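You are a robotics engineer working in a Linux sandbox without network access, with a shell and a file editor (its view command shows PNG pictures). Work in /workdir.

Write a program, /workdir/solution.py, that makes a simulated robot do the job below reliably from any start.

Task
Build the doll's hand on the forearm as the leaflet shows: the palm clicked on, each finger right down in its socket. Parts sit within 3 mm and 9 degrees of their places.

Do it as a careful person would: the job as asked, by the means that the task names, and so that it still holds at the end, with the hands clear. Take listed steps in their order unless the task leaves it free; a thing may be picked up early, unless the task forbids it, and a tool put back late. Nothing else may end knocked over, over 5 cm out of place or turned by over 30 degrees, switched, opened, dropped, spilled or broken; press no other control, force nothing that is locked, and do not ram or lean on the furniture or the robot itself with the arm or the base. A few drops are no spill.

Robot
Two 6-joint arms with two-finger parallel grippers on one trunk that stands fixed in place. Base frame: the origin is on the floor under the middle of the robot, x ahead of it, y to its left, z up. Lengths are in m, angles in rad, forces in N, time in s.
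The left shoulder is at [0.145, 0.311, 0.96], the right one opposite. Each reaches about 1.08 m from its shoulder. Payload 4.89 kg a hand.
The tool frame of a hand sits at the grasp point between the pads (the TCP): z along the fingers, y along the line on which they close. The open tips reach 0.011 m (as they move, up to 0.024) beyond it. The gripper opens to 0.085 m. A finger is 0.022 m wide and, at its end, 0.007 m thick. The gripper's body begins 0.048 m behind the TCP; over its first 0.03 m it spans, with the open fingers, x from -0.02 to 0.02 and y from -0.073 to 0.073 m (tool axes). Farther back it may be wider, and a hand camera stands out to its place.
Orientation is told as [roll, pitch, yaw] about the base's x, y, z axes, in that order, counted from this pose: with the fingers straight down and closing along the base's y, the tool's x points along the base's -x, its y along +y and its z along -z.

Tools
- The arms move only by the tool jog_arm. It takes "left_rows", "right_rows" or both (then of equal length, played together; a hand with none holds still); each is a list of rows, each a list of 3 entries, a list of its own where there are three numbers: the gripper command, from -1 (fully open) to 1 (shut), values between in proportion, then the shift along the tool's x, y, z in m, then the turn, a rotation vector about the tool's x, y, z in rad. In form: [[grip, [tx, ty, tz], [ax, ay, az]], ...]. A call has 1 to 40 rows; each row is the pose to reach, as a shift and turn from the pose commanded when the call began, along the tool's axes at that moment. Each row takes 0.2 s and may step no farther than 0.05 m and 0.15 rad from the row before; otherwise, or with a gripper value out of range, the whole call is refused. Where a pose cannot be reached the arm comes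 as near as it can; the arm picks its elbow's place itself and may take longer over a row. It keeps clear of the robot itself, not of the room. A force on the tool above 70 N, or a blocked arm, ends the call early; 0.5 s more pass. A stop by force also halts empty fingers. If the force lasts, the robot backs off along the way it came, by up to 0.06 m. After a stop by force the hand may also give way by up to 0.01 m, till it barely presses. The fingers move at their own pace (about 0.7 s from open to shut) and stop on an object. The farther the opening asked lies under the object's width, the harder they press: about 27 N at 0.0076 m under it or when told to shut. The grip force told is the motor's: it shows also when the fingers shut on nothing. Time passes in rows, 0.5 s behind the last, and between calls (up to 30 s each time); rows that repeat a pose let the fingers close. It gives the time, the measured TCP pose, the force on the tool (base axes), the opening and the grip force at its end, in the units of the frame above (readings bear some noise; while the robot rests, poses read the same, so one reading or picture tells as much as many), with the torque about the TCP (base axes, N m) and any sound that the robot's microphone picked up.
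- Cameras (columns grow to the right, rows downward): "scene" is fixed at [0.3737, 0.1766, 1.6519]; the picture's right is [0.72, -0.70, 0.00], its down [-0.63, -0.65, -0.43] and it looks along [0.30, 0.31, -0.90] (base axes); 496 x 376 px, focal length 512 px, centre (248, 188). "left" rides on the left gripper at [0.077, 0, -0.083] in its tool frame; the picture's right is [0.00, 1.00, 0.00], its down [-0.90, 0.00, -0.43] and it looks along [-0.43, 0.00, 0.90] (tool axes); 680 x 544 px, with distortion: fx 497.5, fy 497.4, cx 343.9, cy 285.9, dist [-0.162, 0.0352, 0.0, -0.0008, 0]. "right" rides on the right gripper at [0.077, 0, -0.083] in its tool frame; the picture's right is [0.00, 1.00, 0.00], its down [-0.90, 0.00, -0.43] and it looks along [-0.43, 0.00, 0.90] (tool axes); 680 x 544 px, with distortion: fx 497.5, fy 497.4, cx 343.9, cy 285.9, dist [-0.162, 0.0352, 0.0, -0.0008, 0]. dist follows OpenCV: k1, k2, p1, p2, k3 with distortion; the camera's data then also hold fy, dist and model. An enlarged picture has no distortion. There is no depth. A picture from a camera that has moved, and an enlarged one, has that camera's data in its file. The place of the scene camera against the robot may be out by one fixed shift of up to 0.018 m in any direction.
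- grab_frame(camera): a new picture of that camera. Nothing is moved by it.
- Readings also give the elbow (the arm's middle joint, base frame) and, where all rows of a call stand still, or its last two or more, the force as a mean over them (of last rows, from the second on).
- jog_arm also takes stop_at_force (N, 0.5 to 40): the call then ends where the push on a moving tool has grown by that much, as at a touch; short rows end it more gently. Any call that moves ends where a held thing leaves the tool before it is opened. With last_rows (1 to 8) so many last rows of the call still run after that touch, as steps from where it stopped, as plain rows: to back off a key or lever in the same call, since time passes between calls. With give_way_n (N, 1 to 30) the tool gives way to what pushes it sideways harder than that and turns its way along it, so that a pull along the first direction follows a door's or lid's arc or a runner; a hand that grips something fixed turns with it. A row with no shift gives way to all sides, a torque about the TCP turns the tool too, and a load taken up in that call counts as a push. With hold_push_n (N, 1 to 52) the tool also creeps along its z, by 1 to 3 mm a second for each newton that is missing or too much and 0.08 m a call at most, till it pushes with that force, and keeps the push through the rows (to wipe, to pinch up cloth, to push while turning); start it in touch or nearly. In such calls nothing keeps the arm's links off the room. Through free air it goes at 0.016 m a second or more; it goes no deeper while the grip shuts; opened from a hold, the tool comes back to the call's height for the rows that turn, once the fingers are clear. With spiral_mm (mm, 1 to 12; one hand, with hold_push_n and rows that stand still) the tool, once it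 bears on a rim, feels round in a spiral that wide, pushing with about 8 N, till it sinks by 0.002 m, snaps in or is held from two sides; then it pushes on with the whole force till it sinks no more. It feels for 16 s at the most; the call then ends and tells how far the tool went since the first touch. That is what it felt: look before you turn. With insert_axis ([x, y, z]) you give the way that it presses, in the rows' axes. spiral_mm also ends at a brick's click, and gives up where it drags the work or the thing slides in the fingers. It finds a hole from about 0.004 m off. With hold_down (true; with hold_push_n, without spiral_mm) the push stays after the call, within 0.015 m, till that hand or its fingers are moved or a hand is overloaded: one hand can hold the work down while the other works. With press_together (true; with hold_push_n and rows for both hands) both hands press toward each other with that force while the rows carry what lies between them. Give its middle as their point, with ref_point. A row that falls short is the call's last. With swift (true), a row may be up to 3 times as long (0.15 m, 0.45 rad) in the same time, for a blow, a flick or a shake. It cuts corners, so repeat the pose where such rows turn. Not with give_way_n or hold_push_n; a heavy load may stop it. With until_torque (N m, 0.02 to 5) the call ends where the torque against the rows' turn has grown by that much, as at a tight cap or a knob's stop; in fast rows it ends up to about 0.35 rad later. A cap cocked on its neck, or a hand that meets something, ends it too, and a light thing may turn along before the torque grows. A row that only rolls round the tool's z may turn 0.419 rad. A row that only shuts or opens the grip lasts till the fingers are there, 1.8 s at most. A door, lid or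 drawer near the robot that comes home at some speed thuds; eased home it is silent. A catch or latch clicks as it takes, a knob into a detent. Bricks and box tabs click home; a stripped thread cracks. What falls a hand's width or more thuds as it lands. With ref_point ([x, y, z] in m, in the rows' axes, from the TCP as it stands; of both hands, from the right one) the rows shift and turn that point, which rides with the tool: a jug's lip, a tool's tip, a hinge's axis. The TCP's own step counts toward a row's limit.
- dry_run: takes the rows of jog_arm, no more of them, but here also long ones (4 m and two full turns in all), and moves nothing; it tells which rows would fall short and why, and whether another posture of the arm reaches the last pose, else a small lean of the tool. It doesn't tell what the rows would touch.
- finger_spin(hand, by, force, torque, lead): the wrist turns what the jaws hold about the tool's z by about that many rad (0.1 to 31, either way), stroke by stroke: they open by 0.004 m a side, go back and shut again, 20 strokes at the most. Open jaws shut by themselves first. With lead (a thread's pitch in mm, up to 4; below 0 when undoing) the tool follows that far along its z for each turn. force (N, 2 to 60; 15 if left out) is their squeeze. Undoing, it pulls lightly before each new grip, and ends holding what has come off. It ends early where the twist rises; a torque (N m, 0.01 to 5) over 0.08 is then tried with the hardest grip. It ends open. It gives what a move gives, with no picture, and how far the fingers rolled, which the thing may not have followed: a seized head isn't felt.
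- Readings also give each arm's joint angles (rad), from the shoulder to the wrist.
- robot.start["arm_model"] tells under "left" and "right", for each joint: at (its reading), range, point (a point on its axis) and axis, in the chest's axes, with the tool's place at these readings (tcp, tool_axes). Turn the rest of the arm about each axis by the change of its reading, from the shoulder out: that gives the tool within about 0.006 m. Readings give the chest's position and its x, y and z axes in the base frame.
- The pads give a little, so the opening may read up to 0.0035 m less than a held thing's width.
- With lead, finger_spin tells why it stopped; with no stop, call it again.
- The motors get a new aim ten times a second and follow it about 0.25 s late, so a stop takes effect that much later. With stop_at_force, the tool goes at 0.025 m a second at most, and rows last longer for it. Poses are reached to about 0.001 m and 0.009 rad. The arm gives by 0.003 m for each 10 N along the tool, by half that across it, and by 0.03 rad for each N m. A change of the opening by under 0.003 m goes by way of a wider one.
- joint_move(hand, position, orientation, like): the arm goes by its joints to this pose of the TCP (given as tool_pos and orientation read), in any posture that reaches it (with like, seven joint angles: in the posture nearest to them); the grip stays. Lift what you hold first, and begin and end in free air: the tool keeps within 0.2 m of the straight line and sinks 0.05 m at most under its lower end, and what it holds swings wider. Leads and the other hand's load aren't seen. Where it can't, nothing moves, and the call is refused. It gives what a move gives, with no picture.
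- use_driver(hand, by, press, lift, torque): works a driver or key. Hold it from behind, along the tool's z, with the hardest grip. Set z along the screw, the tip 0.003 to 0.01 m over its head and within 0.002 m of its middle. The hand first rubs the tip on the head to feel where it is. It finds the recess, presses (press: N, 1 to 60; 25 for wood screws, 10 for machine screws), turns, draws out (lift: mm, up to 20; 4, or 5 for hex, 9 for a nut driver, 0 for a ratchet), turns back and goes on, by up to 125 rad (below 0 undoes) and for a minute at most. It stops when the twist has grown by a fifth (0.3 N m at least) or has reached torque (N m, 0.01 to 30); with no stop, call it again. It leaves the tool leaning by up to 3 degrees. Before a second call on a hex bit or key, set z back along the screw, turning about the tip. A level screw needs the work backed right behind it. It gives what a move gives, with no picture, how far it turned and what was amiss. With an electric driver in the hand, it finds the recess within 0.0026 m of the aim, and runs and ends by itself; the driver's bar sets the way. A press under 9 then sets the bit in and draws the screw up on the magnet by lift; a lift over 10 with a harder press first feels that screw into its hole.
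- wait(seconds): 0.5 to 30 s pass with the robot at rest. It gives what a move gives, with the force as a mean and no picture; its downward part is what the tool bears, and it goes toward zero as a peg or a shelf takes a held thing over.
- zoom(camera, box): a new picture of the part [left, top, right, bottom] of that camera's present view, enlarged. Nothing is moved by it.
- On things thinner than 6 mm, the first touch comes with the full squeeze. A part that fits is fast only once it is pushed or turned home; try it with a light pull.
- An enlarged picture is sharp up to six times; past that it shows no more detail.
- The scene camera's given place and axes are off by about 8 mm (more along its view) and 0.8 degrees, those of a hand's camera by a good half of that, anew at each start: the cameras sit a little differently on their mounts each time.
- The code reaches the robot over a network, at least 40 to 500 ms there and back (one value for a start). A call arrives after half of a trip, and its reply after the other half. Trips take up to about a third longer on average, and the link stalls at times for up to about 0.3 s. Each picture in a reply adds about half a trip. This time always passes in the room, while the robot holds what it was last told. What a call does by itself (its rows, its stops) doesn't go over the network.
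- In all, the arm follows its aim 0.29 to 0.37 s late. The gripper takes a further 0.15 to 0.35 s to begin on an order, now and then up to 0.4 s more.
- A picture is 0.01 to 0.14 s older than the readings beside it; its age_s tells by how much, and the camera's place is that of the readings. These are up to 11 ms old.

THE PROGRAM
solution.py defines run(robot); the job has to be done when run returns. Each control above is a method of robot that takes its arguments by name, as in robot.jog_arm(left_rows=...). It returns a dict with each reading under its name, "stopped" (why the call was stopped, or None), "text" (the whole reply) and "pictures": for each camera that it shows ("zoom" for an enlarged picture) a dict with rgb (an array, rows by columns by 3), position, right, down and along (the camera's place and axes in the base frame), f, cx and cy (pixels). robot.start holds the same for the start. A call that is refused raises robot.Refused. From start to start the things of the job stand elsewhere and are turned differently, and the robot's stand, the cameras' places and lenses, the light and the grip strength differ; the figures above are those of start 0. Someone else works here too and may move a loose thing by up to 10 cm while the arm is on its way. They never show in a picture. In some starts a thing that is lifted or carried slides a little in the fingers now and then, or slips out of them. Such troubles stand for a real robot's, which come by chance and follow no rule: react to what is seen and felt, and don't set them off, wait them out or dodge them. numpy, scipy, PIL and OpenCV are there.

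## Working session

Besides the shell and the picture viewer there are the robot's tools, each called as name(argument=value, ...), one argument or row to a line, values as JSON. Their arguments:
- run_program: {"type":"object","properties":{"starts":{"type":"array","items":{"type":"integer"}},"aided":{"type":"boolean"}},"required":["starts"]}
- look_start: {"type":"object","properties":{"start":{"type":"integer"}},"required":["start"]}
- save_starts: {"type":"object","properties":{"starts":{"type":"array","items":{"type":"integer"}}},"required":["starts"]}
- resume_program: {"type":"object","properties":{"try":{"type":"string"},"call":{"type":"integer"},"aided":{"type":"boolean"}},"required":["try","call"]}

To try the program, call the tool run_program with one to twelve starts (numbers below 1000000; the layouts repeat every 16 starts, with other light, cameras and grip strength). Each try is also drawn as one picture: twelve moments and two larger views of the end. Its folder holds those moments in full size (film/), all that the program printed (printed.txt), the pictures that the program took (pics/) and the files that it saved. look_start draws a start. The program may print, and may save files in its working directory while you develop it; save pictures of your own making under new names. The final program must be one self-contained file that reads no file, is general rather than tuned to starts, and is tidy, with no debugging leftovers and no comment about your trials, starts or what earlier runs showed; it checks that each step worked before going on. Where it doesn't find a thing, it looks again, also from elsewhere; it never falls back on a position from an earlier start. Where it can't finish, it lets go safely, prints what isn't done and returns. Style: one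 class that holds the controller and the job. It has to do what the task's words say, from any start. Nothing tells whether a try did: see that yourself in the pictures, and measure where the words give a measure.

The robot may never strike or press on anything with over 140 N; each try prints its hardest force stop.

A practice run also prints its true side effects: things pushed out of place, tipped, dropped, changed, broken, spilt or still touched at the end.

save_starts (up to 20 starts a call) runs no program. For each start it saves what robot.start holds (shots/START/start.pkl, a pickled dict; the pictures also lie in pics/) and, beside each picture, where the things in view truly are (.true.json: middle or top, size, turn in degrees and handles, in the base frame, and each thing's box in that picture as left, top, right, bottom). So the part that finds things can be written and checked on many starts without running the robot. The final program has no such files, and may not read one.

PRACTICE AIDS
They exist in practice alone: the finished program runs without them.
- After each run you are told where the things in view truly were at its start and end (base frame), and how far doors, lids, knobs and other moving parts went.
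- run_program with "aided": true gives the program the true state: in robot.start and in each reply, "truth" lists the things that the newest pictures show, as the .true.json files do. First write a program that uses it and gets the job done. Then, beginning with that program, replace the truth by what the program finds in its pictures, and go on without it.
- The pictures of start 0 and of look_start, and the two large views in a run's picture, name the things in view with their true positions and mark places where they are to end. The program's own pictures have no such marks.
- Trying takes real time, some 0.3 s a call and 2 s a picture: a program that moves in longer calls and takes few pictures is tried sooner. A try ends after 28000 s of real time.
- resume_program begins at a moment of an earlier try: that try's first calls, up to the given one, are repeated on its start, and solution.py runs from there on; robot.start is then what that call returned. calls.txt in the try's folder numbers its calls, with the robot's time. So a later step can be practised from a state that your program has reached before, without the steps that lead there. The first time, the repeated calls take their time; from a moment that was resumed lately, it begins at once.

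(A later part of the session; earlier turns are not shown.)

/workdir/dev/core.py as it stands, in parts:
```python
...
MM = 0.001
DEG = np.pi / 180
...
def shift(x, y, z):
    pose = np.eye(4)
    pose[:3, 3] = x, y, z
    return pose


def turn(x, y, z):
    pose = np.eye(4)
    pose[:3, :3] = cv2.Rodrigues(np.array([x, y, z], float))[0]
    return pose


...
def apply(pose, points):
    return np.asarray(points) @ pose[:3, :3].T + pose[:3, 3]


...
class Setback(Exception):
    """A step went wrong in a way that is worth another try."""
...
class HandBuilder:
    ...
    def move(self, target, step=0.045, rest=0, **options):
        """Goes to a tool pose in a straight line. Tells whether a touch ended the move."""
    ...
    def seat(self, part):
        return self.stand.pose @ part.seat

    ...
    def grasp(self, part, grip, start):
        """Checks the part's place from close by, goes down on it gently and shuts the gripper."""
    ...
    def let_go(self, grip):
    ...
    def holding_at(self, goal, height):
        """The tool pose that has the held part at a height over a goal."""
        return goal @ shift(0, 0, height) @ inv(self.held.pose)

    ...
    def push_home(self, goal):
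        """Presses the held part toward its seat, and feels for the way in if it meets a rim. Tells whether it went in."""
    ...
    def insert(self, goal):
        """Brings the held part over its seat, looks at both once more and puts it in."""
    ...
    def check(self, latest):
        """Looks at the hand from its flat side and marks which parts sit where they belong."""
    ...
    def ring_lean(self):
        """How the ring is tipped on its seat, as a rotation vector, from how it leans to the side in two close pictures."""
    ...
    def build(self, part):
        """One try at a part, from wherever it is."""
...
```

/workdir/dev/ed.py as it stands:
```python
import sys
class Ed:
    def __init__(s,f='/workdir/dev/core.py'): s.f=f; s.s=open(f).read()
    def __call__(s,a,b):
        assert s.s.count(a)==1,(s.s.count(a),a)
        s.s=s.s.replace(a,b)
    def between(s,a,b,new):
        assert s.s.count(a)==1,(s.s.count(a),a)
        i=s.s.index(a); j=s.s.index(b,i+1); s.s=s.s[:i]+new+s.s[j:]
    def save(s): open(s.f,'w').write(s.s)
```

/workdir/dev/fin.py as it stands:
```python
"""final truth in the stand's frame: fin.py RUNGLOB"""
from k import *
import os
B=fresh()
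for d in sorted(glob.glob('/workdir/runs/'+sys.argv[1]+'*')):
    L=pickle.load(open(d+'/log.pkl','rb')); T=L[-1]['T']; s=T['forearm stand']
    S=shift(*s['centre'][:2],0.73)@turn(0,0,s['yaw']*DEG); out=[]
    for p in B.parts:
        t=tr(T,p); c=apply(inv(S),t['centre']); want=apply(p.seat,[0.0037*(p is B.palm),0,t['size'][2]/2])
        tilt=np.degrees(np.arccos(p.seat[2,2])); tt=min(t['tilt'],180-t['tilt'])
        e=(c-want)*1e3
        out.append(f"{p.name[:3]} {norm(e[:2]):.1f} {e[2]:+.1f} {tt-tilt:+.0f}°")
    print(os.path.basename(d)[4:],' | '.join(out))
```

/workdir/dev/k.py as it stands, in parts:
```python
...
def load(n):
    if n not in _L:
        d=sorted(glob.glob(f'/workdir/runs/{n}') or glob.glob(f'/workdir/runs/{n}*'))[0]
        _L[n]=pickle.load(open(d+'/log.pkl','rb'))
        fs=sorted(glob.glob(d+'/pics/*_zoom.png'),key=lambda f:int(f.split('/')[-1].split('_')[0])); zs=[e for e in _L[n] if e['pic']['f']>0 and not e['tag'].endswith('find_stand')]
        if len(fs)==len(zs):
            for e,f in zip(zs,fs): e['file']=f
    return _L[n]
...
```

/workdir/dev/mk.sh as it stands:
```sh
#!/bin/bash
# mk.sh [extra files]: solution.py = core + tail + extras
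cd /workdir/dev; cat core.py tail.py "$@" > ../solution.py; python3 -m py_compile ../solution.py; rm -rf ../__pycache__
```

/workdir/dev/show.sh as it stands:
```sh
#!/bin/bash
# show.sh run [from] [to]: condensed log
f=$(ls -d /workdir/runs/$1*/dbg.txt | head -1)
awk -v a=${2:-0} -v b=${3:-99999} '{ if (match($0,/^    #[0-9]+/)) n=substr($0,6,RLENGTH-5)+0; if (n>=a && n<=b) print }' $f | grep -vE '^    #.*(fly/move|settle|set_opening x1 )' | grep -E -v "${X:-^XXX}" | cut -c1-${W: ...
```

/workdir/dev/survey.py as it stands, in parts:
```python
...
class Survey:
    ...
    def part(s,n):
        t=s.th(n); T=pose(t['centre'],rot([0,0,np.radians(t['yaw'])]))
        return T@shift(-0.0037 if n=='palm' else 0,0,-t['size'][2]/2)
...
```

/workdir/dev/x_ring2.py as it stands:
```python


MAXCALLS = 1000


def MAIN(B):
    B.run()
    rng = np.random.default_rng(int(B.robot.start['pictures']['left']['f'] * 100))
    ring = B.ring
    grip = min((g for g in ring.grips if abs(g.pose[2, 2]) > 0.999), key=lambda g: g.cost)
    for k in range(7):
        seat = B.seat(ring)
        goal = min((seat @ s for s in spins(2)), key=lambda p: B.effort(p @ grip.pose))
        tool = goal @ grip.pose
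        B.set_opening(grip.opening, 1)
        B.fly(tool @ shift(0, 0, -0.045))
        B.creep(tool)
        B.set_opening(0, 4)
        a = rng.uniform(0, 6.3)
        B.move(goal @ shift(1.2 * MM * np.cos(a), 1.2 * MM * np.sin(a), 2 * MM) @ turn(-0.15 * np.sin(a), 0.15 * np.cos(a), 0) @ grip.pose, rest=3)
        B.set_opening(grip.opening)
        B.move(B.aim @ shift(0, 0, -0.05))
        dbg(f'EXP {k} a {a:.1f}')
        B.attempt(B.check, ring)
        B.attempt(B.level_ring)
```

run_program(
  starts=[66,58,61,63],
  aided=true,
)

```text
start 66: the program ran to its end; ended at 845 s after 371 calls; force stops 0; side effects: none; picture: runs/032_start66/film.png
truly, at the start (base frame, m): forearm stand middle [0.662, 0.373, 0.783], turned -99.0 degrees; lace cuff middle [0.637, 0.256, 0.743], turned -104.0 degrees; purple-tipped finger middle [0.646, 0.525, 0.761], turned -103.0 degrees; pink-tipped finger middle [0.636, 0.478, 0.758], turned -103.0 degrees; red-tipped thumb middle [0.685, 0.491, 0.757], turned -103.0 degrees; yellow-tipped finger middle [0.734, 0.504, 0.764], turned -103.0 degrees; green-tipped finger middle [0.723, 0.458, 0.762], turned -103.0 degrees; gold ring middle [0.56, 0.254, 0.742], turned 32.0 degrees; doll palm middle [0.7, 0.206, 0.762], turned -165.0 degrees; small parts board middle [0.641, 0.255, 0.74], turned -104.0 degrees; finger rack middle [0.685, 0.491, 0.74], turned -103.0 degrees
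truly, at the end (base frame, m): forearm stand middle [0.662, 0.373, 0.783], turned -99.0 degrees; lace cuff middle [0.662, 0.372, 0.809], turned -96.0 degrees; purple-tipped finger middle [0.659, 0.351, 0.878], turned -105.0 degrees; pink-tipped finger middle [0.666, 0.395, 0.872], turned -91.0 degrees; red-tipped thumb middle [0.657, 0.339, 0.852], turned -42.0 degrees; yellow-tipped finger middle [0.661, 0.366, 0.885], turned -52.0 degrees; green-tipped finger middle [0.664, 0.381, 0.879], turned -40.0 degrees; gold ring middle [0.66, 0.366, 0.874], turned 116.0 degrees; doll palm middle [0.662, 0.369, 0.846], turned -99.0 degrees; small parts board middle [0.641, 0.255, 0.74], turned -104.0 degrees; finger rack middle [0.685, 0.492, 0.74], turned -103.0 degrees; hand leaflet middle [1.001, 0.402, 0.863], turned -108.0 degrees
The hand is built.
#263 setback: there is no room to right the ring
#278 setback: there is no room to right the ring
#308 setback: there is no room to right the ring
#338 setback: there is no room to right the ring
calls 371 pictures 90 t 844 cpu 67

start 58: the program ran to its end; ended at 908 s after 345 calls; force stops 0; side effects: none; picture: runs/032_start58/film.png
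truly, at the start (base frame, m): forearm stand middle [0.664, 0.376, 0.783], turned -68.0 degrees; lace cuff middle [0.605, 0.219, 0.743], turned -4.0 degrees; purple-tipped finger middle [0.636, 0.525, 0.761], turned -92.0 degrees; pink-tipped finger middle [0.634, 0.477, 0.758], turned -92.0 degrees; red-tipped thumb middle [0.68, 0.5, 0.757], turned -92.0 degrees; yellow-tipped finger middle [0.726, 0.522, 0.764], turned -92.0 degrees; green-tipped finger middle [0.724, 0.474, 0.762], turned -92.0 degrees; gold ring middle [0.576, 0.293, 0.742], turned -3.0 degrees; doll palm middle [0.771, 0.177, 0.754], turned -139.0 degrees; finger rack middle [0.68, 0.5, 0.74], turned -92.0 degrees; small parts board middle [0.643, 0.252, 0.74], turned -99.0 degrees
truly, at the end (base frame, m): forearm stand middle [0.663, 0.376, 0.783], turned -69.0 degrees; lace cuff middle [0.663, 0.376, 0.809], turned 1.0 degrees; purple-tipped finger middle [0.671, 0.356, 0.878], turned -69.0 degrees; pink-tipped finger middle [0.655, 0.396, 0.872], turned -20.0 degrees; red-tipped thumb middle [0.676, 0.344, 0.852], turned -16.0 degrees; yellow-tipped finger middle [0.666, 0.369, 0.885], turned -53.0 degrees; green-tipped finger middle [0.66, 0.383, 0.88], turned 14.0 degrees; gold ring middle [0.666, 0.369, 0.873], turned 122.0 degrees; doll palm middle [0.665, 0.372, 0.846], turned -69.0 degrees; small parts board middle [0.643, 0.252, 0.74], turned -99.0 degrees; finger rack middle [0.679, 0.501, 0.74], turned -93.0 degrees; hand leaflet middle [0.976, 0.385, 0.863], turned -102.0 degrees
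The hand is built.
#249 setback: there is no room to right the ring
#265 setback: there is no room to right the ring
#281 setback: there is no room to right the ring
#297 setback: there is no room to right the ring
#329 setback: there is no room to right the ring
#345 setback: there is no room to right the ring
calls 345 pictures 85 t 907 cpu 74

start 61: the program ran to its end; ended at 1359 s after 526 calls; force stops 0; side effects: none; picture: runs/032_start61/film.png
truly, at the start (base frame, m): forearm stand middle [0.65, 0.373, 0.783], turned -106.0 degrees; lace cuff middle [0.604, 0.265, 0.743], turned 80.0 degrees; purple-tipped finger middle [0.66, 0.535, 0.761], turned -118.0 degrees; pink-tipped finger middle [0.637, 0.493, 0.758], turned -118.0 degrees; red-tipped thumb middle [0.688, 0.493, 0.757], turned -118.0 degrees; yellow-tipped finger middle [0.739, 0.493, 0.764], turned -118.0 degrees; green-tipped finger middle [0.716, 0.451, 0.762], turned -118.0 degrees; gold ring middle [0.585, 0.202, 0.734], turned -23.0 degrees; doll palm middle [0.714, 0.201, 0.762], turned -86.0 degrees; finger rack middle [0.688, 0.493, 0.74], turned -118.0 degrees; closed laptop middle [0.762, 0.746, 0.738], turned -9.0 degrees; small parts board middle [0.65, 0.25, 0.74], turned -103.0 degrees; photo printer middle [0.791, 0.84, 0.783], turned -9.0 degrees
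truly, at the end (base frame, m): forearm stand middle [0.627, 0.35, 0.783], turned -104.0 degrees; lace cuff middle [0.627, 0.35, 0.809], turned 99.0 degrees; purple-tipped finger middle [0.622, 0.329, 0.878], turned -63.0 degrees; pink-tipped finger middle [0.633, 0.372, 0.872], turned -67.0 degrees; red-tipped thumb middle [0.619, 0.317, 0.852], turned -48.0 degrees; yellow-tipped finger middle [0.626, 0.344, 0.885], turned -123.0 degrees; green-tipped finger middle [0.629, 0.359, 0.879], turned -26.0 degrees; gold ring middle [0.626, 0.343, 0.873], turned -48.0 degrees; doll palm middle [0.626, 0.346, 0.846], turned -104.0 degrees; small parts board middle [0.65, 0.25, 0.74], turned -103.0 degrees; finger rack middle [0.706, 0.525, 0.74], turned -118.0 degrees; hand leaflet middle [0.993, 0.355, 0.863], turned -100.0 degrees
#110 setback: the red finger slipped out
#319 setback: there is no room to right the ring
#327 setback: there is no room to right the ring
#335 setback: there is no room to right the ring
#343 setback: there is no room to right the ring
#351 setback: there is no room to right the ring
#359 setback: there is no room to right the ring
#367 setback: there is no room to right the ring
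#375 setback: there is no room to right the ring
#383 setback: there is no room to right the ring
#391 setback: there is no room to right the ring
#399 setback: there is no room to right the ring
Stopped: the ring could not be put in place. Not done: ring
#418 setback: there is no room to right the ring
#433 setback: there is no room to right the ring
#448 setback: there is no room to right the ring
#463 setback: there is no room to right the ring
#511 setback: there is no room to right the ring
#526 setback: there is no room to right the ring
calls 526 pictures 157 t 1359 cpu 182

start 63: the program ran to its end; ended at 824 s after 340 calls; force stops 0; side effects: none; picture: runs/032_start63/film.png
truly, at the start (base frame, m): forearm stand middle [0.844, 0.199, 0.783], turned -175.0 degrees; lace cuff middle [0.69, 0.07, 0.735], turned 127.0 degrees; purple-tipped finger middle [0.922, 0.316, 0.761], turned -144.0 degrees; pink-tipped finger middle [0.883, 0.288, 0.758], turned -144.0 degrees; red-tipped thumb middle [0.929, 0.266, 0.757], turned -144.0 degrees; yellow-tipped finger middle [0.975, 0.243, 0.764], turned -144.0 degrees; green-tipped finger middle [0.936, 0.215, 0.762], turned -144.0 degrees; gold ring middle [0.709, 0.184, 0.742], turned 140.0 degrees; doll palm middle [0.752, 0.052, 0.762], turned -73.0 degrees; small parts board middle [0.733, 0.123, 0.74], turned -144.0 degrees
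truly, at the end (base frame, m): forearm stand middle [0.844, 0.2, 0.783], turned -175.0 degrees; lace cuff middle [0.843, 0.2, 0.809], turned 79.0 degrees; purple-tipped finger middle [0.822, 0.198, 0.878], turned -123.0 degrees; pink-tipped finger middle [0.867, 0.202, 0.872], turned -148.0 degrees; red-tipped thumb middle [0.81, 0.197, 0.852], turned -119.0 degrees; yellow-tipped finger middle [0.838, 0.199, 0.885], turned -138.0 degrees; green-tipped finger middle [0.852, 0.2, 0.879], turned -34.0 degrees; gold ring middle [0.838, 0.199, 0.873], turned 151.0 degrees; doll palm middle [0.84, 0.199, 0.846], turned -175.0 degrees; finger rack middle [0.929, 0.265, 0.74], turned -144.0 degrees; small parts board middle [0.733, 0.123, 0.74], turned -144.0 degrees; hand leaflet middle [1.062, -0.009, 0.863], turned -153.0 degrees
The hand is built.
#265 setback: there is no room to right the ring
#280 setback: there is no room to right the ring
#295 setback: there is no room to right the ring
#310 setback: there is no room to right the ring
#325 setback: there is no room to right the ring
calls 340 pictures 82 t 824 cpu 63
```

```bash
cd /workdir/dev; cat > /tmp/e.py <<'E'
import sys; sys.path.insert(0,'/workdir/dev')
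from ed import Ed
e=Ed()
e('''        axis = np.cross(*planes) @ seat[:3, :3]
        return np.cross([0, 0, 1], axis / axis[2])
''','''        axis = np.cross(*planes)
        return np.cross(seat[:3, 2], axis / (axis @ seat[:3, 2]))
''')
e.between('    def level_ring(self):','    def build(self, part):','''    def right_ring(self, lean):
        """Takes the ring, which has slid the way it leans and stays tipped about the closing line, and sets it anew."""
        ring = self.ring
        aside = shift(*np.cross(lean, [0, 0, 5.5 * MM]))
        ring.pose, self.failed_grasps = aside @ self.seat(ring), []
        plan = self.plan(ring)
        if plan is None:
            raise Setback('there is no room to right the ring')
        self.grasp(ring, plan.grip, plan.start)
        middle = shift(*apply(self.held.pose, ring.middle))
        self.held.pose = middle @ turn(0, lean @ self.tool[:3, 1], 0) @ inv(middle) @ self.held.pose
        goal = inv(aside) @ self.held.taken
        self.move(self.holding_at(goal, 4 * MM), 0.002, rest=2)
        self.push_home(inv(self.stand.pose) @ goal)
        self.let_go(plan.grip)

    def level_ring(self):
        """The ring rests on a narrow rim and may tip as it is let go: rights it till it lies level."""
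        for limit in np.linspace(5.5, 8, 10):
            self.ring.done = False
            lean = self.ring_lean()
            if norm(lean) < limit * DEG:
                self.ring.done = True
                return
            self.right_ring(lean)
            self.check(self.ring)
            if not all(part.done for part in self.parts):
                break
        self.ring.done = False

''')
e.save()
E
python3 /tmp/e.py; ./mk.sh x_ring2.py; grep -hE "EXP|ring_lean \[" ../runs/032_*/dbg.txt | cut -c1-110 | head -60
```

```text
  ring_lean [0.1s] 2.1 [ 1.  -1.9  0. ] true 1 finger 1 q [0.64, 0.62]
EXP 0 a 4.3
  ring_lean [0.1s] 8.2 [ 8.2  0.2 -0. ] true 7 finger 0 q [0.65, 0.63]
EXP 1 a 1.7
  ring_lean [0.1s] 9.0 [-6.6  6.1  0. ] true 9 finger 2 q [0.6, 0.56]
EXP 2 a 4.9
  ring_lean [0.1s] 14.0 [13.3  4.3 -0. ] true 13 finger 5 q [0.64, 0.57]
EXP 3 a 2.2
  ring_lean [0.1s] 7.1 [-5.2 -4.8  0. ] true 7 finger 0 q [0.6, 0.59]
EXP 4 a 3.4
  ring_lean [0.1s] 3.2 [ 2.6 -1.9  0. ] true 2 finger 0 q [0.65, 0.65]
EXP 5 a 5.4
  ring_lean [0.1s] 7.8 [ 7.1  3.2 -0. ] true 7 finger 0 q [0.64, 0.62]
EXP 6 a 4.2
  ring_lean [0.1s] 6.1 [ 5.1  3.3 -0. ] true 6 finger 0 q [0.65, 0.62]
  ring_lean [0.1s] 5.6 [ 4.  -3.9  0. ] true 4 finger 0 q [0.62, 0.61]
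  ring_lean [0.1s] 5.8 [ 4.  -4.2  0. ] true 4 finger 0 q [0.62, 0.61]
  ring_lean [0.1s] 5.6 [ 3.9 -4.1  0. ] true 4 finger 0 q [0.61, 0.62]
  ring_lean [0.1s] 5.9 [ 4.1 -4.2  0. ] true 4 finger 0 q [0.61, 0.62]
  ring_lean [0.1s] 5.7 [ 3.9 -4.2  0. ] true 4 finger 0 q [0.62, 0.62]
  ring_lean [0.1s] 5.9 [ 3.9 -4.4  0. ] true 4 finger 0 q [0.61, 0.62]
  ring_lean [0.1s] 5.7 [ 4.  -4.1  0. ] true 4 finger 0 q [0.62, 0.61]
  ring_lean [0.1s] 5.8 [ 4.  -4.2  0. ] true 4 finger 0 q [0.62, 0.61]
  ring_lean [0.1s] 5.6 [ 3.8 -4.   0. ] true 4 finger 0 q [0.61, 0.61]
  ring_lean [0.1s] 5.7 [ 4.1 -4.   0. ] true 4 finger 0 q [0.62, 0.61]
  ring_lean [0.1s] 5.7 [ 4.1 -4.   0. ] true 4 finger 0 q [0.6, 0.61]
EXP 0 a 4.3
  ring_lean [0.1s] 9.2 [-9.2  0.9  0. ] true 9 finger 1 q [0.55, 0.59]
EXP 1 a 1.7
  ring_lean [0.1s] 13.0 [12.7 -2.7  0. ] true 12 finger 5 q [0.64, 0.63]
EXP 2 a 4.9
  ring_lean [0.1s] 9.0 [-8.3  3.4  0. ] true 10 finger 2 q [0.54, 0.59]
EXP 3 a 2.2
  ring_lean [0.1s] 9.1 [ 9.   1.3 -0. ] true 8 finger 2 q [0.64, 0.62]
EXP 4 a 3.4
  ring_lean [0.1s] 5.7 [-2.1 -5.3  0. ] true 6 finger 0 q [0.57, 0.58]
  ring_lean [0.1s] 1.3 [ 1.3 -0.2  0. ] true 1 finger 0 q [0.58, 0.6]
EXP 5 a 5.4
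  ring_lean [0.1s] 9.7 [ 7.7 -5.9  0. ] true 9 finger 0 q [0.62, 0.62]
EXP 6 a 4.2
  ring_lean [0.1s] 8.9 [-7.7  4.3  0. ] true 10 finger 1 q [0.55, 0.58]
  ring_lean [0.1s] 2.7 [-2.7  0.2  0. ] true 4 finger 0 q [0.55, 0.61]
EXP 0 a 4.3
  ring_lean [0.1s] 4.0 [-2.5  3.1  0. ] true 5 finger 0 q [0.57, 0.61]
EXP 1 a 1.7
  ring_lean [0.1s] 12.9 [11.2 -6.4  0. ] true 12 finger 5 q [0.6, 0.64]
EXP 2 a 4.9
  ring_lean [0.1s] 8.4 [-5.7 -6.1  0. ] true 8 finger 0 q [0.57, 0.58]
EXP 3 a 2.2
  ring_lean [0.1s] 13.3 [13.3  0.8 -0. ] true 12 finger 5 q [0.61, 0.64]
EXP 4 a 3.4
  ring_lean [0.1s] 8.8 [ 5.8  6.6 -0. ] true 9 finger 0 q [0.61, 0.61]
EXP 5 a 5.4
  ring_lean [0.1s] 9.9 [ 4.9 -8.6  0. ] true 9 finger 2 q [0.61, 0.63]
EXP 6 a 4.2
  ring_lean [0.1s] 4.4 [-1.4 -4.2  0. ] true 4 finger 0 q [0.55, 0.61]
  ring_lean [0.1s] 3.1 [-2.3 -2.1  0. ] true 4 finger 0 q [0.61, 0.58]
EXP 0 a 4.3
  ring_lean [0.1s] 6.3 [-0.7  6.3  0. ] true 7 finger 0 q [0.57, 0.58]
  ring_lean [0.1s] 12.9 [12.7 -2.2  0. ] true 12 finger 4 q [0.63, 0.64]
```

run_program(
  starts=[66,58,61,63],
  aided=true,
)

```text
start 66: the simulator could not run this start; take another

start 58: the simulator could not run this start; take another

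start 61: the simulator could not run this start; take another

start 63: the simulator could not run this start; take another
```

```bash
cd /workdir; df -h /workdir /tmp | cat; du -sh runs; free -m; python3 -c "import solution; print('import ok')"; ls -la runs | tail -6; ls runs/033* 2>/dev/null | head -20; rm -rf __pycache__
```

```text
Filesystem      Size  Used Avail Use% Mounted on
/dev/vda        252G  5.8G   76G   8% /
/dev/vda        252G  5.8G   76G   8% /
4.3G	runs
               total        used        free      shared  buff/cache   available
Mem:            3987         368        3456          13         402        3618
Swap:              0           0           0
import ok
drwxr-xr-x   4 agent agent 4096 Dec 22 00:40 032_start63
drwxr-xr-x   4 agent agent 4096 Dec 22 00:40 032_start66
drwxr-xr-x   4 agent agent 4096 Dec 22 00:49 033_start58
drwxr-xr-x   4 agent agent 4096 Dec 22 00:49 033_start61
drwxr-xr-x   4 agent agent 4096 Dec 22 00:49 033_start63
drwxr-xr-x   4 agent agent 4096 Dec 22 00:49 033_start66
runs/033_start58:
dbg.txt
pics
printed.txt
solution.py

runs/033_start61:
dbg.txt
pics
printed.txt
solution.py

runs/033_start63:
dbg.txt
pics
printed.txt
solution.py

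runs/033_start66:
dbg.txt
```

```bash
cd /workdir; for d in runs/033*; do echo $d; ls $d/pics | wc -l; cat $d/printed.txt; tail -3 $d/dbg.txt | cut -c1-200; done; uptime
```

```text
runs/033_start58
38
        palm: [-4.8  2.6  9.1] tilt 0 yaw -140 (true 0 -139 age 0)
    #31 t=87 build/locate/inspect/look_twice/fly/move x6 at [586.7 276.4 913.3] rpy [-0.  5. -2.] err [-1.5  0.9  0.1] [ 2. -2. 10.] F [-0.2, 0.1, -0.3] op 0.0855   
    #32 t=87 PIC[15] build/build/locate/inspect/look_twice
runs/033_start61
36
  track_held [0.0s] q [0.43, 0.43, 0.22] in hand [-0.3 -0.  24. ] moved [-0.2 -0.  -0. ] [-0.  -0.3 -0. ] vs truth [-0.8 -0.7  0.1] tilt 0 yaw 14 (true 0 103 age 0)
  track_stand [0.0s] True q 0.89 [-0.6  0.2  1.1] tilt 0 yaw -106 (true 0 -106 age 0)
    #39 t=92 build/place/insert/creep/move x3 at [648.2 374.1 864.2] rpy [ 0. -0. 14.] err [ 0.7  1.1 -0. ] [-5. -6.  6.] F [-0.5, 0.2, 0.0] op 0.0389 {'stop_at_force': 6}  
runs/033_start63
36
  track_held [0.0s] q [0.42, 0.42, 0.25] in hand [ 0.4  0.3 24.7] moved [0.5 0.3 0.7] [-0.  -0.3 -0. ] vs truth [ 0.1  0.1 -0.3] tilt 0 yaw -11 (true 1 83 age 0)
  track_stand [0.0s] True q 0.83 [-0.9  0.9  1. ] tilt 0 yaw -176 (true 0 -175 age 0)
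    #39 t=96 build/place/insert/creep/move x3 at [844.1 198.4 864.7] rpy [  0.   0. -11.] err [-0.7 -1.   0. ] [-2.  1. -3.] F [-1.2, -0.3, 0.2] op 0.039 {'stop_at_force': 6}  
runs/033_start66
36
  track_held [0.0s] q [0.44, 0.45, 0.26] in hand [ 0.3  0.1 23.6] moved [ 0.4  0.1 -0.4] [-0.  -0.3 -0. ] vs truth [-1.3  0.4  0.4] tilt 0 yaw 6 (true 1 -96 age 0)
  track_stand [0.0s] True q 0.89 [-0.1  0.1  0.9] tilt 0 yaw -99 (true 0 -99 age 0)
    #39 t=85 build/place/insert/creep/move x3 at [661.1 373.8 863.6] rpy [0. 1. 7.] err [1.1 0.8 0. ] [-4.  4. -6.] F [-0.1, -0.3, -0.2] op 0.0385 {'stop_at_force': 6}  
 00:52:13 up  8:08,  0 users,  load average: 0.41, 0.45, 0.46
```

run_program(
  starts=[82,74,77,79],
  aided=true,
)

```text
start 82: the program ran to its end; ended at 1370 s after 551 calls; force stops 0; side effects: none; picture: runs/034_start82/film.png
truly, at the start (base frame, m): forearm stand middle [0.662, 0.373, 0.783], turned -99.0 degrees; lace cuff middle [0.637, 0.256, 0.743], turned -104.0 degrees; purple-tipped finger middle [0.646, 0.525, 0.761], turned -103.0 degrees; pink-tipped finger middle [0.636, 0.478, 0.758], turned -103.0 degrees; red-tipped thumb middle [0.685, 0.491, 0.757], turned -103.0 degrees; yellow-tipped finger middle [0.734, 0.504, 0.764], turned -103.0 degrees; green-tipped finger middle [0.723, 0.458, 0.762], turned -103.0 degrees; gold ring middle [0.56, 0.254, 0.742], turned 32.0 degrees; doll palm middle [0.7, 0.206, 0.762], turned -165.0 degrees; small parts board middle [0.641, 0.255, 0.74], turned -104.0 degrees
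truly, at the end (base frame, m): forearm stand middle [0.663, 0.373, 0.783], turned -99.0 degrees; lace cuff middle [0.663, 0.373, 0.809], turned -91.0 degrees; purple-tipped finger middle [0.66, 0.35, 0.878], turned -65.0 degrees; pink-tipped finger middle [0.666, 0.395, 0.872], turned -53.0 degrees; red-tipped thumb middle [0.658, 0.339, 0.852], turned -77.0 degrees; yellow-tipped finger middle [0.662, 0.367, 0.885], turned -14.0 degrees; green-tipped finger middle [0.664, 0.382, 0.879], turned -28.0 degrees; gold ring middle [0.662, 0.367, 0.873], turned 117.0 degrees; doll palm middle [0.662, 0.369, 0.846], turned -98.0 degrees; small parts board middle [0.641, 0.255, 0.74], turned -104.0 degrees; finger rack middle [0.685, 0.491, 0.74], turned -103.0 degrees; hand leaflet middle [1.001, 0.402, 0.863], turned -108.0 degrees
The hand is built.
calls 551 pictures 130 t 1369 cpu 76

start 74: the program ran to its end; ended at 1207 s after 496 calls; force stops 0; side effects: none; picture: runs/034_start74/film.png
truly, at the start (base frame, m): forearm stand middle [0.664, 0.376, 0.783], turned -68.0 degrees; lace cuff middle [0.605, 0.219, 0.743], turned -4.0 degrees; purple-tipped finger middle [0.636, 0.525, 0.761], turned -92.0 degrees; pink-tipped finger middle [0.634, 0.477, 0.758], turned -92.0 degrees; red-tipped thumb middle [0.68, 0.5, 0.757], turned -92.0 degrees; yellow-tipped finger middle [0.726, 0.522, 0.764], turned -92.0 degrees; green-tipped finger middle [0.724, 0.474, 0.762], turned -92.0 degrees; gold ring middle [0.576, 0.293, 0.742], turned -3.0 degrees; doll palm middle [0.771, 0.177, 0.754], turned -139.0 degrees; small parts board middle [0.643, 0.252, 0.74], turned -99.0 degrees; finger rack middle [0.68, 0.5, 0.74], turned -92.0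 degrees
truly, at the end (base frame, m): forearm stand middle [0.663, 0.376, 0.783], turned -68.0 degrees; lace cuff middle [0.662, 0.376, 0.809], turned 4.0 degrees; purple-tipped finger middle [0.671, 0.356, 0.878], turned -55.0 degrees; pink-tipped finger middle [0.654, 0.397, 0.871], turned 8.0 degrees; red-tipped thumb middle [0.675, 0.344, 0.852], turned -47.0 degrees; yellow-tipped finger middle [0.666, 0.37, 0.885], turned 5.0 degrees; green-tipped finger middle [0.66, 0.384, 0.879], turned 32.0 degrees; gold ring middle [0.666, 0.371, 0.874], turned 123.0 degrees; doll palm middle [0.664, 0.372, 0.846], turned -68.0 degrees; small parts board middle [0.643, 0.252, 0.74], turned -99.0 degrees; finger rack middle [0.681, 0.5, 0.74], turned -92.0 degrees; hand leaflet middle [0.976, 0.385, 0.863], turned -102.0 degrees
The hand is built.
calls 496 pictures 117 t 1207 cpu 69

start 77: the program ran to its end; ended at 1694 s after 588 calls; force stops 0; side effects: none; picture: runs/034_start77/film.png
truly, at the start (base frame, m): forearm stand middle [0.65, 0.373, 0.783], turned -106.0 degrees; lace cuff middle [0.604, 0.265, 0.743], turned 80.0 degrees; purple-tipped finger middle [0.66, 0.535, 0.761], turned -118.0 degrees; pink-tipped finger middle [0.637, 0.493, 0.758], turned -118.0 degrees; red-tipped thumb middle [0.688, 0.493, 0.757], turned -118.0 degrees; yellow-tipped finger middle [0.739, 0.493, 0.764], turned -118.0 degrees; green-tipped finger middle [0.716, 0.451, 0.762], turned -118.0 degrees; gold ring middle [0.585, 0.202, 0.734], turned -23.0 degrees; doll palm middle [0.714, 0.201, 0.762], turned -86.0 degrees; small parts board middle [0.65, 0.25, 0.74], turned -103.0 degrees; finger rack middle [0.688, 0.493, 0.74], turned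 -118.0 degrees
truly, at the end (base frame, m): forearm stand middle [0.65, 0.373, 0.783], turned -106.0 degrees; lace cuff middle [0.651, 0.373, 0.809], turned 97.0 degrees; purple-tipped finger middle [0.644, 0.353, 0.878], turned -157.0 degrees; pink-tipped finger middle [0.656, 0.395, 0.872], turned -90.0 degrees; red-tipped thumb middle [0.641, 0.341, 0.852], turned -84.0 degrees; yellow-tipped finger middle [0.649, 0.367, 0.885], turned -100.0 degrees; green-tipped finger middle [0.652, 0.382, 0.879], turned -84.0 degrees; gold ring middle [0.649, 0.367, 0.874], turned 20.0 degrees; doll palm middle [0.649, 0.369, 0.846], turned -106.0 degrees; small parts board middle [0.65, 0.25, 0.74], turned -103.0 degrees; finger rack middle [0.686, 0.494, 0.74], turned -118.0 degrees; hand leaflet middle [0.993, 0.355, 0.863], turned -100.0 degrees
#213 setback: the gripper missed the ring
The hand is built.
calls 588 pictures 138 t 1693 cpu 82

start 79: the program ran to its end; ended at 1033 s after 445 calls; force stops 0; side effects: none; picture: runs/034_start79/film.png
truly, at the start (base frame, m): forearm stand middle [0.844, 0.199, 0.783], turned -175.0 degrees; lace cuff middle [0.69, 0.07, 0.735], turned 127.0 degrees; purple-tipped finger middle [0.922, 0.316, 0.761], turned -144.0 degrees; pink-tipped finger middle [0.883, 0.288, 0.758], turned -144.0 degrees; red-tipped thumb middle [0.929, 0.266, 0.757], turned -144.0 degrees; yellow-tipped finger middle [0.975, 0.243, 0.764], turned -144.0 degrees; green-tipped finger middle [0.936, 0.215, 0.762], turned -144.0 degrees; gold ring middle [0.709, 0.184, 0.742], turned 140.0 degrees; doll palm middle [0.752, 0.052, 0.762], turned -73.0 degrees; small parts board middle [0.733, 0.123, 0.74], turned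 -144.0 degrees
truly, at the end (base frame, m): forearm stand middle [0.844, 0.2, 0.783], turned -176.0 degrees; purple-tipped finger middle [0.821, 0.199, 0.878], turned 168.0 degrees; pink-tipped finger middle [0.866, 0.202, 0.872], turned -145.0 degrees; red-tipped thumb middle [0.81, 0.198, 0.852], turned -120.0 degrees; yellow-tipped finger middle [0.837, 0.2, 0.882], turned -151.0 degrees; green-tipped finger middle [0.852, 0.201, 0.879], turned -119.0 degrees; gold ring middle [0.837, 0.2, 0.873], turned 150.0 degrees; doll palm middle [0.84, 0.2, 0.846], turned -176.0 degrees; finger rack middle [0.928, 0.266, 0.74], turned -144.0 degrees; small parts board middle [0.733, 0.123, 0.74], turned -144.0 degrees; hand leaflet middle [1.062, -0.009, 0.863], turned -153.0 degrees
The hand is built.
calls 445 pictures 106 t 1033 cpu 59
```

```bash
cd /workdir/dev; for d in ../runs/034*; do echo $d; grep -hE "EXP|ring_lean \[" $d/dbg.txt | sed -E 's/ +ring_lean \[[0-9.]+s\] ([0-9.]+) (\[[^]]*\]) true ([0-9]+) finger ([0-9]+).*/\1(\3,\4)/; s/EXP.*/|/' | tr '\n' ' '; echo; done; python3 fin.py 034; grep -n "yellow finger: done" ../runs/034_start79/dbg.txt | cut -c1-130;  W=230 X='fly/|TEXT' ./show.sh 034_start77 203 216
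```

```text
../runs/034_start74
7.6(8,0) 1.4(1,0) | 13.0(12,4) 4.6(4,2) | 0.3(2,0) | 11.2(11,4) 8.2(9,0) 5.3(5,0) | 8.2(9,1) 5.8(5,0) | 8.6(8,0) 7.9(7,0) 5.9(5,0) | 5.1(5,0) | 5.8(5,0) 5.0(5,0) 
../runs/034_start77
6.0(6,0) 2.3(3,1) | 13.2(12,5) 10.3(10,2) 10.7(12,4) 3.6(5,0) | 12.4(12,4) 7.0(7,0) 1.4(3,0) | 11.0(10,2) 4.1(5,5) | 9.6(9,4) 6.2(6,0) 5.3(5,0) | 3.4(3,0) | 12.9(13,5) 2.1(4,0) | 9.1(10,1) 12.3(12,4) 13.5(12,5) 2.6(4,0) 
../runs/034_start79
1.9(0,0) | 11.7(10,3) 3.0(4,0) | 7.0(7,0) 4.0(3,0) | 12.6(13,5) 9.6(9,1) 7.1(6,0) 1.1(2,0) | 6.8(6,0) 3.4(3,0) | 5.4(6,0) | 3.6(3,0) | 5.0(5,0) 
../runs/034_start82
5.4(4,0) | 13.2(13,5) 4.3(5,0) | 11.7(11,3) 4.4(3,0) | 8.2(9,1) 8.3(8,0) 1.8(1,0) | 8.6(8,0) 6.6(5,0) 7.2(8,1) 3.1(4,0) | 10.2(11,2) 10.4(10,1) 9.9(9,0) 8.6(9,0) 4.5(4,0) | 8.9(9,0) 1.5(3,0) | 4.5(2,0) 
start74 cuf 1.0 +0.4 +0° | pal 0.7 +0.3 +0° | pin 1.6 -0.2 +5° | red 2.2 -0.1 +5° | gre 0.3 +0.0 -0° | yel 0.7 +0.9 -0° | pur 0.7 +0.4 +0° | rin 1.0 +0.4 +5°
start77 cuf 1.0 +0.4 +0° | pal 0.4 +0.3 +0° | pin 1.5 +0.8 +4° | red 1.1 -0.1 +5° | gre 1.0 +0.0 -0° | yel 0.7 +0.9 -0° | pur 0.3 +0.4 +0° | rin 0.7 +0.4 +4°
start79 cuf 1.4 +0.4 +0° | pal 0.4 +0.3 +0° | pin 0.9 +0.8 +5° | red 1.9 -0.1 +5° | gre 0.5 +0.0 -0° | yel 0.9 -2.1 -0° | pur 2.3 +0.4 +5° | rin 0.9 -0.6 +5°
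start82 cuf 0.0 +0.4 +0° | pal 0.5 +0.3 +0° | pin 1.0 +0.8 +5° | red 2.2 -0.1 +5° | gre 0.8 +0.0 -0° | yel 0.2 +0.9 -0° | pur 2.4 +0.4 +5° | rin 0.1 -0.6 +2°
333:        yellow finger: done True offset [-0.4  0.4  1.2] [-0.3 -0.1 -0.6] tilt 1 yaw -175 (true 0 -126 age 0) q [0.87, 0.88, 0
384:        yellow finger: done True offset [-0.   0.4  1.2] [-0.3 -0.  -0.2] tilt 1 yaw -176 (true 0 -126 age 0)
434:        yellow finger: done True offset [-0.7  0.4  2.4] [-0.1 -0.3 -0.9] tilt 2 yaw -175 (true 0 -126 age 0)
462:        yellow finger: done True offset [-0.9  0.1  2.8] [-0.1 -0.9 -1.1] tilt 2 yaw -175 (true 3 -131 age 0)
495:        yellow finger: done True offset [-0.8  0.3  2.3] [-0.  0. -1.] tilt 2 yaw -176 (true 0 178 age 0)
522:        yellow finger: done True offset [-1.   0.3  2.7] [-0.2  0.1 -1.2] tilt 3 yaw -175 (true 0 178 age 0)
555:        yellow finger: done True offset [-0.7  0.2  2.4] [-0.2 -0.1 -0.9] tilt 2 yaw -176 (true 0 179 age 0)
582:        yellow finger: done True offset [0.9 0.3 4.8] [-0.4  1.   0.7] tilt 5 yaw -176 (true 5 178 age 0)
615:        yellow finger: done True offset [-0.8  0.2  2.3] [-0.5 -0.6 -1. ] tilt 2 yaw -176 (true 1 178 age 0)
648:        yellow finger: done True offset [-0.7  0.3  2.4] [-0.5 -0.2 -0.9] tilt 2 yaw -176 (true 0 -157 age 0)
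681:        yellow finger: done True offset [-0.5  0.2  2.6] [-0.6  0.5 -0.7] tilt 2 yaw -176 (true 0 -156 age 0)
708:        yellow finger: done True offset [-0.6  0.2  2.3] [-0.6 -0.5 -0.8] tilt 2 yaw -176 (true 0 -158 age 0)
741:        yellow finger: done True offset [-0.5  0.1  2.3] [-1.  -0.7 -0.7] tilt 2 yaw -176 (true 0 -157 age 0)
768:        yellow finger: done True offset [-3.1  0.1  2.4] [-0.1 -0.3 -0.3] tilt 2 yaw -176 (true 0 -151 age 0)
795:        yellow finger: done True offset [-2.7  0.2  2. ] [-0.  -0.4  0.1] tilt 2 yaw -176 (true 0 -151 age 0)
822:        yellow finger: done True offset [-2.9  0.2  2.4] [-0.1 -0.4 -0.1] tilt 2 yaw -176 (true 0 -151 age 0)
    #204 t=536 PIC[54] locate/inspect/look_twice
  take_stock [0.0s] 
        board: [ 0.4 -0.7  0.5] tilt 0 yaw 77 (true 0 -103 age 0)
        tang: [705.  236.9 737.6] tilt 0 yaw 77
        rack: [ 0.7 -0.1  0.3] tilt 0 yaw 63 (true 0 -118 age 0)
        ring: [ 1.8 -0.1 -2.4] tilt 6 yaw -91 (true 0 -23 age 0)
  inspect [0.9s] ring [ 1.8 -0.1  0.5] tilt 0 yaw 157 (true 0 -23 age 0)
  plan [0.8s] lie None awk False leeway 0.002 run 0.04 cost 3.0 opening 23.6 in part [ 0.   0.  25.4] z [0.0, 0.0, -1.0] take [ -9.    0.   -0.  -89.1] put [ 7.7 -0.2  0.5 66.5]
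    #208 t=553 PIC[55] place/grasp
    #209 t=556 place/grasp/creep/move x4 at [585.3 200.9 786.9] rpy [ -0.   0. -98.] err [-1.  -0.3 -1.1] [7. 1. 3.] F [0.3, 0.4, 0.4] op 0.024 {'stop_at_force': 6}  
    #210 t=558 place/grasp/creep/move x7 at [585.3 203.2 756. ] rpy [  0.  -0. -98.] err [ 1.3 -0.6 -0.2] [-2. -3. -6.] F [0.4, -0.4, 3.0] op 0.024 {'stop_at_force': 6}  
    #211 t=561 place/grasp/set_opening x4 at [585.1 203.3 754.9] rpy [  0.  -0. -98.] err [ 1.  -0.7  1. ] [-1. -2. -4.] F [0.2, -0.4, -0.1] op 0.0   
    #212 t=563 place/grasp/let_go/set_opening x3 at [585.1 203.3 754.8] rpy [  0.  -0. -98.] err [ 0.  -0.   0.1] [ 0. -0.  0.] F [-0.3, -0.5, -0.3] op 0.0238   
    #213 t=565 place/grasp/let_go x6 at [587.  202.6 807.5] rpy [  0.  -0. -98.] err [-0.6  2.1 -0.6] [-0.  0. -2.] F [-0.2, 0.3, 0.4] op 0.0238   
  SETBACK the gripper missed the ring
    #216 t=572 PIC[56] recover/follow_stand
  track_stand [0.4s] True q 0.68 [0.1 0.2 1. ] tilt 0 yaw -105 (true 0 -106 age 0)
  follow_stand [1.5s] [0.1 0.2 1. ] tilt 0 yaw -105 (true 0 -106 age 0)
===== ring
```

```bash
cd /workdir/dev; sed -n 742,768p ../runs/034_start79/dbg.txt | grep -v "fly/move" | cut -c1-220;  W=200 X='fly/|TEXT' ./show.sh 034_start77 216 232; python3 - <<'E'
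from k import *
L=load('034_start77')
for i in range(53,60): print(i,L[i]['tag'],L[i]['T']['gold ring'])
L=load('034_start79')
for e in L[84:]: print(e['n'],e['tag'][-20:],e['T']['yellow-tipped finger']['centre'],e['T']['yellow-tipped finger']['foot_top_z'],e['T']['yellow-tipped finger']['at'])
E
python3 k.py 034_start77:55-58 4 420
```

```text
        purple finger: done True offset [1.8 0.1 3.1] [-1.2  1.   2.1] tilt 12 yaw -176 (true 12 172 age 0)
        ring: done True offset [-0.7  0.2  1.1] [-1.1 -0.   0.6] tilt 1 yaw -176 (true 3 149 age 0) q [0.67, 0.44, 0.44, 0.85, 0.85, 0.62, 0.6, 0.4, 0.39]
    #398 t=929 PIC[95] level_ring/ring_lean
    #400 t=934 PIC[96] level_ring/ring_lean
  ring_lean [0.1s] 3.4 [-3.4  0.5 -0. ] true 3 finger 0 q [0.62, 0.63]
    #401 t=936 set_opening x1 at [799.5 245.4 963.5] rpy [ -0. -32. -51.] err [-0.2 -0.6  0.1] [ 0. -4. -2.] F [0.6, -0.2, 0.2] op 0.0236   
    #402 t=940 move x18 at [837.5 200.1 965.9] rpy [ 0. -0.  5.] err [-1.3 -0.1 -0.2] [-2.  2. -3.] F [0.1, -0.4, 0.8] op 0.0236   
    #403 t=942 creep/move x6 at [836.8 199.3 940.4] rpy [ 0. -0.  4.] err [-0.6 -0.9  0.3] [-2.  2. -1.] F [0.1, 0.0, -0.3] op 0.0236 {'stop_at_force': 6}  
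    #404 t=945 move x8 at [837.  200.4 896.6] rpy [ 0. -0.  4.] err [-0.5  0.2 -0.9] [-2.  2. -1.] F [0.7, 0.7, -0.3] op 0.0236 {'stop_at_force': 6}  
    #405 t=947 set_opening x4 at [837.1 200.1 896.8] rpy [ 0. -1.  4.] err [-0.4 -0.1 -0.8] [ 0. -1. -1.] F [0.6, -0.9, 0.2] op 0.0144   
    #406 t=949 move x5 at [831.8 198.1 897.4] rpy [ 2. -9.  4.] err [ 0.1 -0.3 -0. ] [-0. -1. -2.] F [-0.9, -0.3, 0.2] op 0.0144   
    #407 t=950 set_opening x3 at [831.9 198.1 897.5] rpy [ 2. -9.  4.] err [-0.  -0.2 -0.1] [-0. -1. -2.] F [0.7, 0.0, 0.1] op 0.0233   
    #408 t=952 move x2 at [824.2 193.4 947.4] rpy [ 2. -9.  4.] err [ 0.3 -2.2 -0.7] [-0. -0. -1.] F [0.3, 0.1, 0.2] op 0.0233   
EXP 4 a 3.4
    #411 t=959 PIC[97] check
  track_stand [0.1s] True q 0.65 [-1.1  1.1  1.2] tilt 0 yaw -176 (true 0 -176 age 0)
  check [0.4s] 
        cuff: done True offset [0.7 1.3 0.8] [ 0.  -0.2  1. ] tilt 1 yaw -176 (true 0 90 age 0)
        palm: done True offset [0.4 0.8 0.8] [-0.8  0.2  0.8] tilt 1 yaw -176 (true 0 -176 age 0)
        pink finger: done True offset [2.  0.2 4.1] [-0.4  2.2  1.4] tilt 24 yaw -176 (true 26 -144 age 0)
        red finger: done True offset [1.1 0.3 4.8] [-0.7  0.8  0.9] tilt 46 yaw -175 (true 47 -120 age 0)
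        green finger: done True offset [0.4 0.4 1. ] [-0.4  0.7  1. ] tilt 10 yaw -176 (true 10 -119 age 0)
        yellow finger: done True offset [-3.1  0.1  2.4] [-0.1 -0.3 -0.3] tilt 2 yaw -176 (true 0 -151 age 0)
    #216 t=572 PIC[56] recover/follow_stand
  track_stand [0.4s] True q 0.68 [0.1 0.2 1. ] tilt 0 yaw -105 (true 0 -106 age 0)
  follow_stand [1.5s] [0.1 0.2 1. ] tilt 0 yaw -105 (true 0 -106 age 0)
===== ring
    #218 t=577 PIC[57] locate/inspect/look_twice
    #220 t=580 PIC[58] locate/inspect/look_twice
  take_stock [0.0s] 
        board: [ 0.4 -0.7  0.5] tilt 0 yaw 77 (true 0 -103 age 0)
        tang: [705.  236.9 737.6] tilt 0 yaw 77
        rack: [ 0.7 -0.1  0.3] tilt 0 yaw 63 (true 0 -118 age 0)
        ring: [ 1.3 -0.7 -1.4] tilt 0 yaw -10 (true 0 -23 age 0)
  inspect [0.9s] ring [ 1.3 -0.7  0.5] tilt 0 yaw 166 (true 0 -23 age 0)
  plan [0.7s] lie None awk False leeway 0.002 run 0.04 cost 3.0 opening 23.6 in part [ 0.   0.  25.4] z [0.0, 0.0, -1.0] take [-9.2  0.  -0.  39.9] put [ 7.7 -0.2  0.5 67. ]
    #224 t=596 PIC[59] place/grasp
    #225 t=598 place/grasp/creep/move x4 at [555.4 205.9 787.1] rpy [ 0.  0. 30.] err [-1.1  0.2 -1.2] [-4.  1.  3.] F [-0.4, 0.5, -0.2] op 0.024 {'stop_at_force': 6}  
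    #226 t=601 place/grasp/creep/move x7 at [554.5 203.3 756.4] rpy [-0.  0. 30.] err [ 1.1 -1.6 -0.6] [4. 4. 3.] F [-0.4, -0.2, 0.0] op 0.024 {'stop_at_force': 6}  
    #227 t=604 place/grasp/set_opening x4 at [554.5 203.3 756.4] rpy [-0.  0. 31.] err [0. 0. 0.] [-1.  1. -9.] F [0.1, 0.4, 0.5] op 0.0139   
  grasp [0.1s] op 13.9 [ 0.4 -0.3  0.4] tilt 0 yaw 31 (true 0 -23 age 0)
    #228 t=606 place/lift/move x7 at [554.4 203.2 775.6] rpy [-0.  0. 31.] err [ 0.1 -0.   0.8] [-1.  1. -7.] F [0.1, 0.7, -1.2] op 0.0139   
    #231 t=612 PIC[60] place/insert/look_over_stand
  track_held [0.0s] q [0.54, 0.55, 0.54] in hand [-1.1 -0.4 26.6] moved [-1.1 -0.4  1.2] [ 0. -0.  0.] vs truth [ 0.4  0.3 -0.7] tilt 1 yaw 80 (true 1 26 age 0)
  track_stand [0.1s] True q 0.96 [0.5 0.1 1. ] tilt 0 yaw -105 (true 0 -106 age 0)
53 build/build/locate/inspect/look_twice {'name': 'gold ring', 'centre': [0.585, 0.202, 0.734], 'size': [0.014, 0.014, 0.008], 'yaw': -23.0, 'tilt': 0, 'foot_top_z': [0.73, 0.738], 'at': 532.6}
54 build/build/locate/inspect/look_twice {'name': 'gold ring', 'centre': [0.585, 0.202, 0.734], 'size': [0.014, 0.014, 0.008], 'yaw': -23.0, 'tilt': 0, 'foot_top_z': [0.73, 0.738], 'at': 535.6}
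55 build/build/place/grasp {'name': 'gold ring', 'centre': [0.585, 0.202, 0.734], 'size': [0.014, 0.014, 0.008], 'yaw': -23.0, 'tilt': 0, 'foot_top_z': [0.73, 0.738], 'at': 552.9}
56 recover/follow_stand {'name': 'gold ring', 'centre': [0.554, 0.206, 0.734], 'size': [0.014, 0.014, 0.008], 'yaw': -23.0, 'tilt': 0, 'foot_top_z': [0.73, 0.738], 'at': 572.5}
57 build/build/locate/inspect/look_twice {'name': 'gold ring', 'centre': [0.554, 0.206, 0.734], 'size': [0.014, 0.014, 0.008], 'yaw': -23.0, 'tilt': 0, 'foot_top_z': [0.73, 0.738], 'at': 577.0}
58 build/build/locate/inspect/look_twice {'name': 'gold ring', 'centre': [0.554, 0.206, 0.734], 'size': [0.014, 0.014, 0.008], 'yaw': -23.0, 'tilt': 0, 'foot_top_z': [0.73, 0.738], 'at': 580.1}
59 build/build/place/grasp {'name': 'gold ring', 'centre': [0.554, 0.206, 0.734], 'size': [0.014, 0.014, 0.008], 'yaw': -23.0, 'tilt': 0, 'foot_top_z': [0.73, 0.738], 'at': 595.9}
347 level_ring/ring_lean [0.838, 0.2, 0.885] [0.857, 0.912] 804.3
349 level_ring/ring_lean [0.838, 0.2, 0.885] [0.857, 0.912] 809.4
353 ing/right_ring/grasp [0.838, 0.2, 0.885] [0.857, 0.912] 819.3
363 level_ring/check [0.838, 0.199, 0.885] [0.857, 0.912] 847.5
365 level_ring/ring_lean [0.838, 0.199, 0.885] [0.857, 0.912] 850.8
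367 level_ring/ring_lean [0.838, 0.199, 0.885] [0.857, 0.912] 855.8
378 check [0.838, 0.2, 0.885] [0.857, 0.912] 880.6
380 level_ring/ring_lean [0.838, 0.2, 0.885] [0.857, 0.912] 883.9
382 level_ring/ring_lean [0.838, 0.2, 0.885] [0.857, 0.912] 889.0
386 ing/right_ring/grasp [0.838, 0.2, 0.885] [0.857, 0.912] 898.0
396 level_ring/check [0.838, 0.2, 0.885] [0.857, 0.912] 925.8
398 level_ring/ring_lean [0.838, 0.2, 0.885] [0.857, 0.912] 929.1
400 level_ring/ring_lean [0.838, 0.2, 0.885] [0.857, 0.912] 934.1
411 check [0.837, 0.2, 0.882] [0.855, 0.91] 958.9
413 level_ring/ring_lean [0.837, 0.2, 0.882] [0.855, 0.91] 962.2
415 level_ring/ring_lean [0.837, 0.2, 0.882] [0.855, 0.91] 967.2
426 check [0.837, 0.2, 0.882] [0.855, 0.91] 991.7
428 level_ring/ring_lean [0.837, 0.2, 0.882] [0.855, 0.91] 994.9
430 level_ring/ring_lean [0.837, 0.2, 0.882] [0.855, 0.91] 1000.0
441 check [0.837, 0.2, 0.882] [0.855, 0.91] 1024.3
443 level_ring/ring_lean [0.837, 0.2, 0.882] [0.855, 0.91] 1027.6
445 level_ring/ring_lean [0.837, 0.2, 0.882] [0.855, 0.91] 1032.6
```

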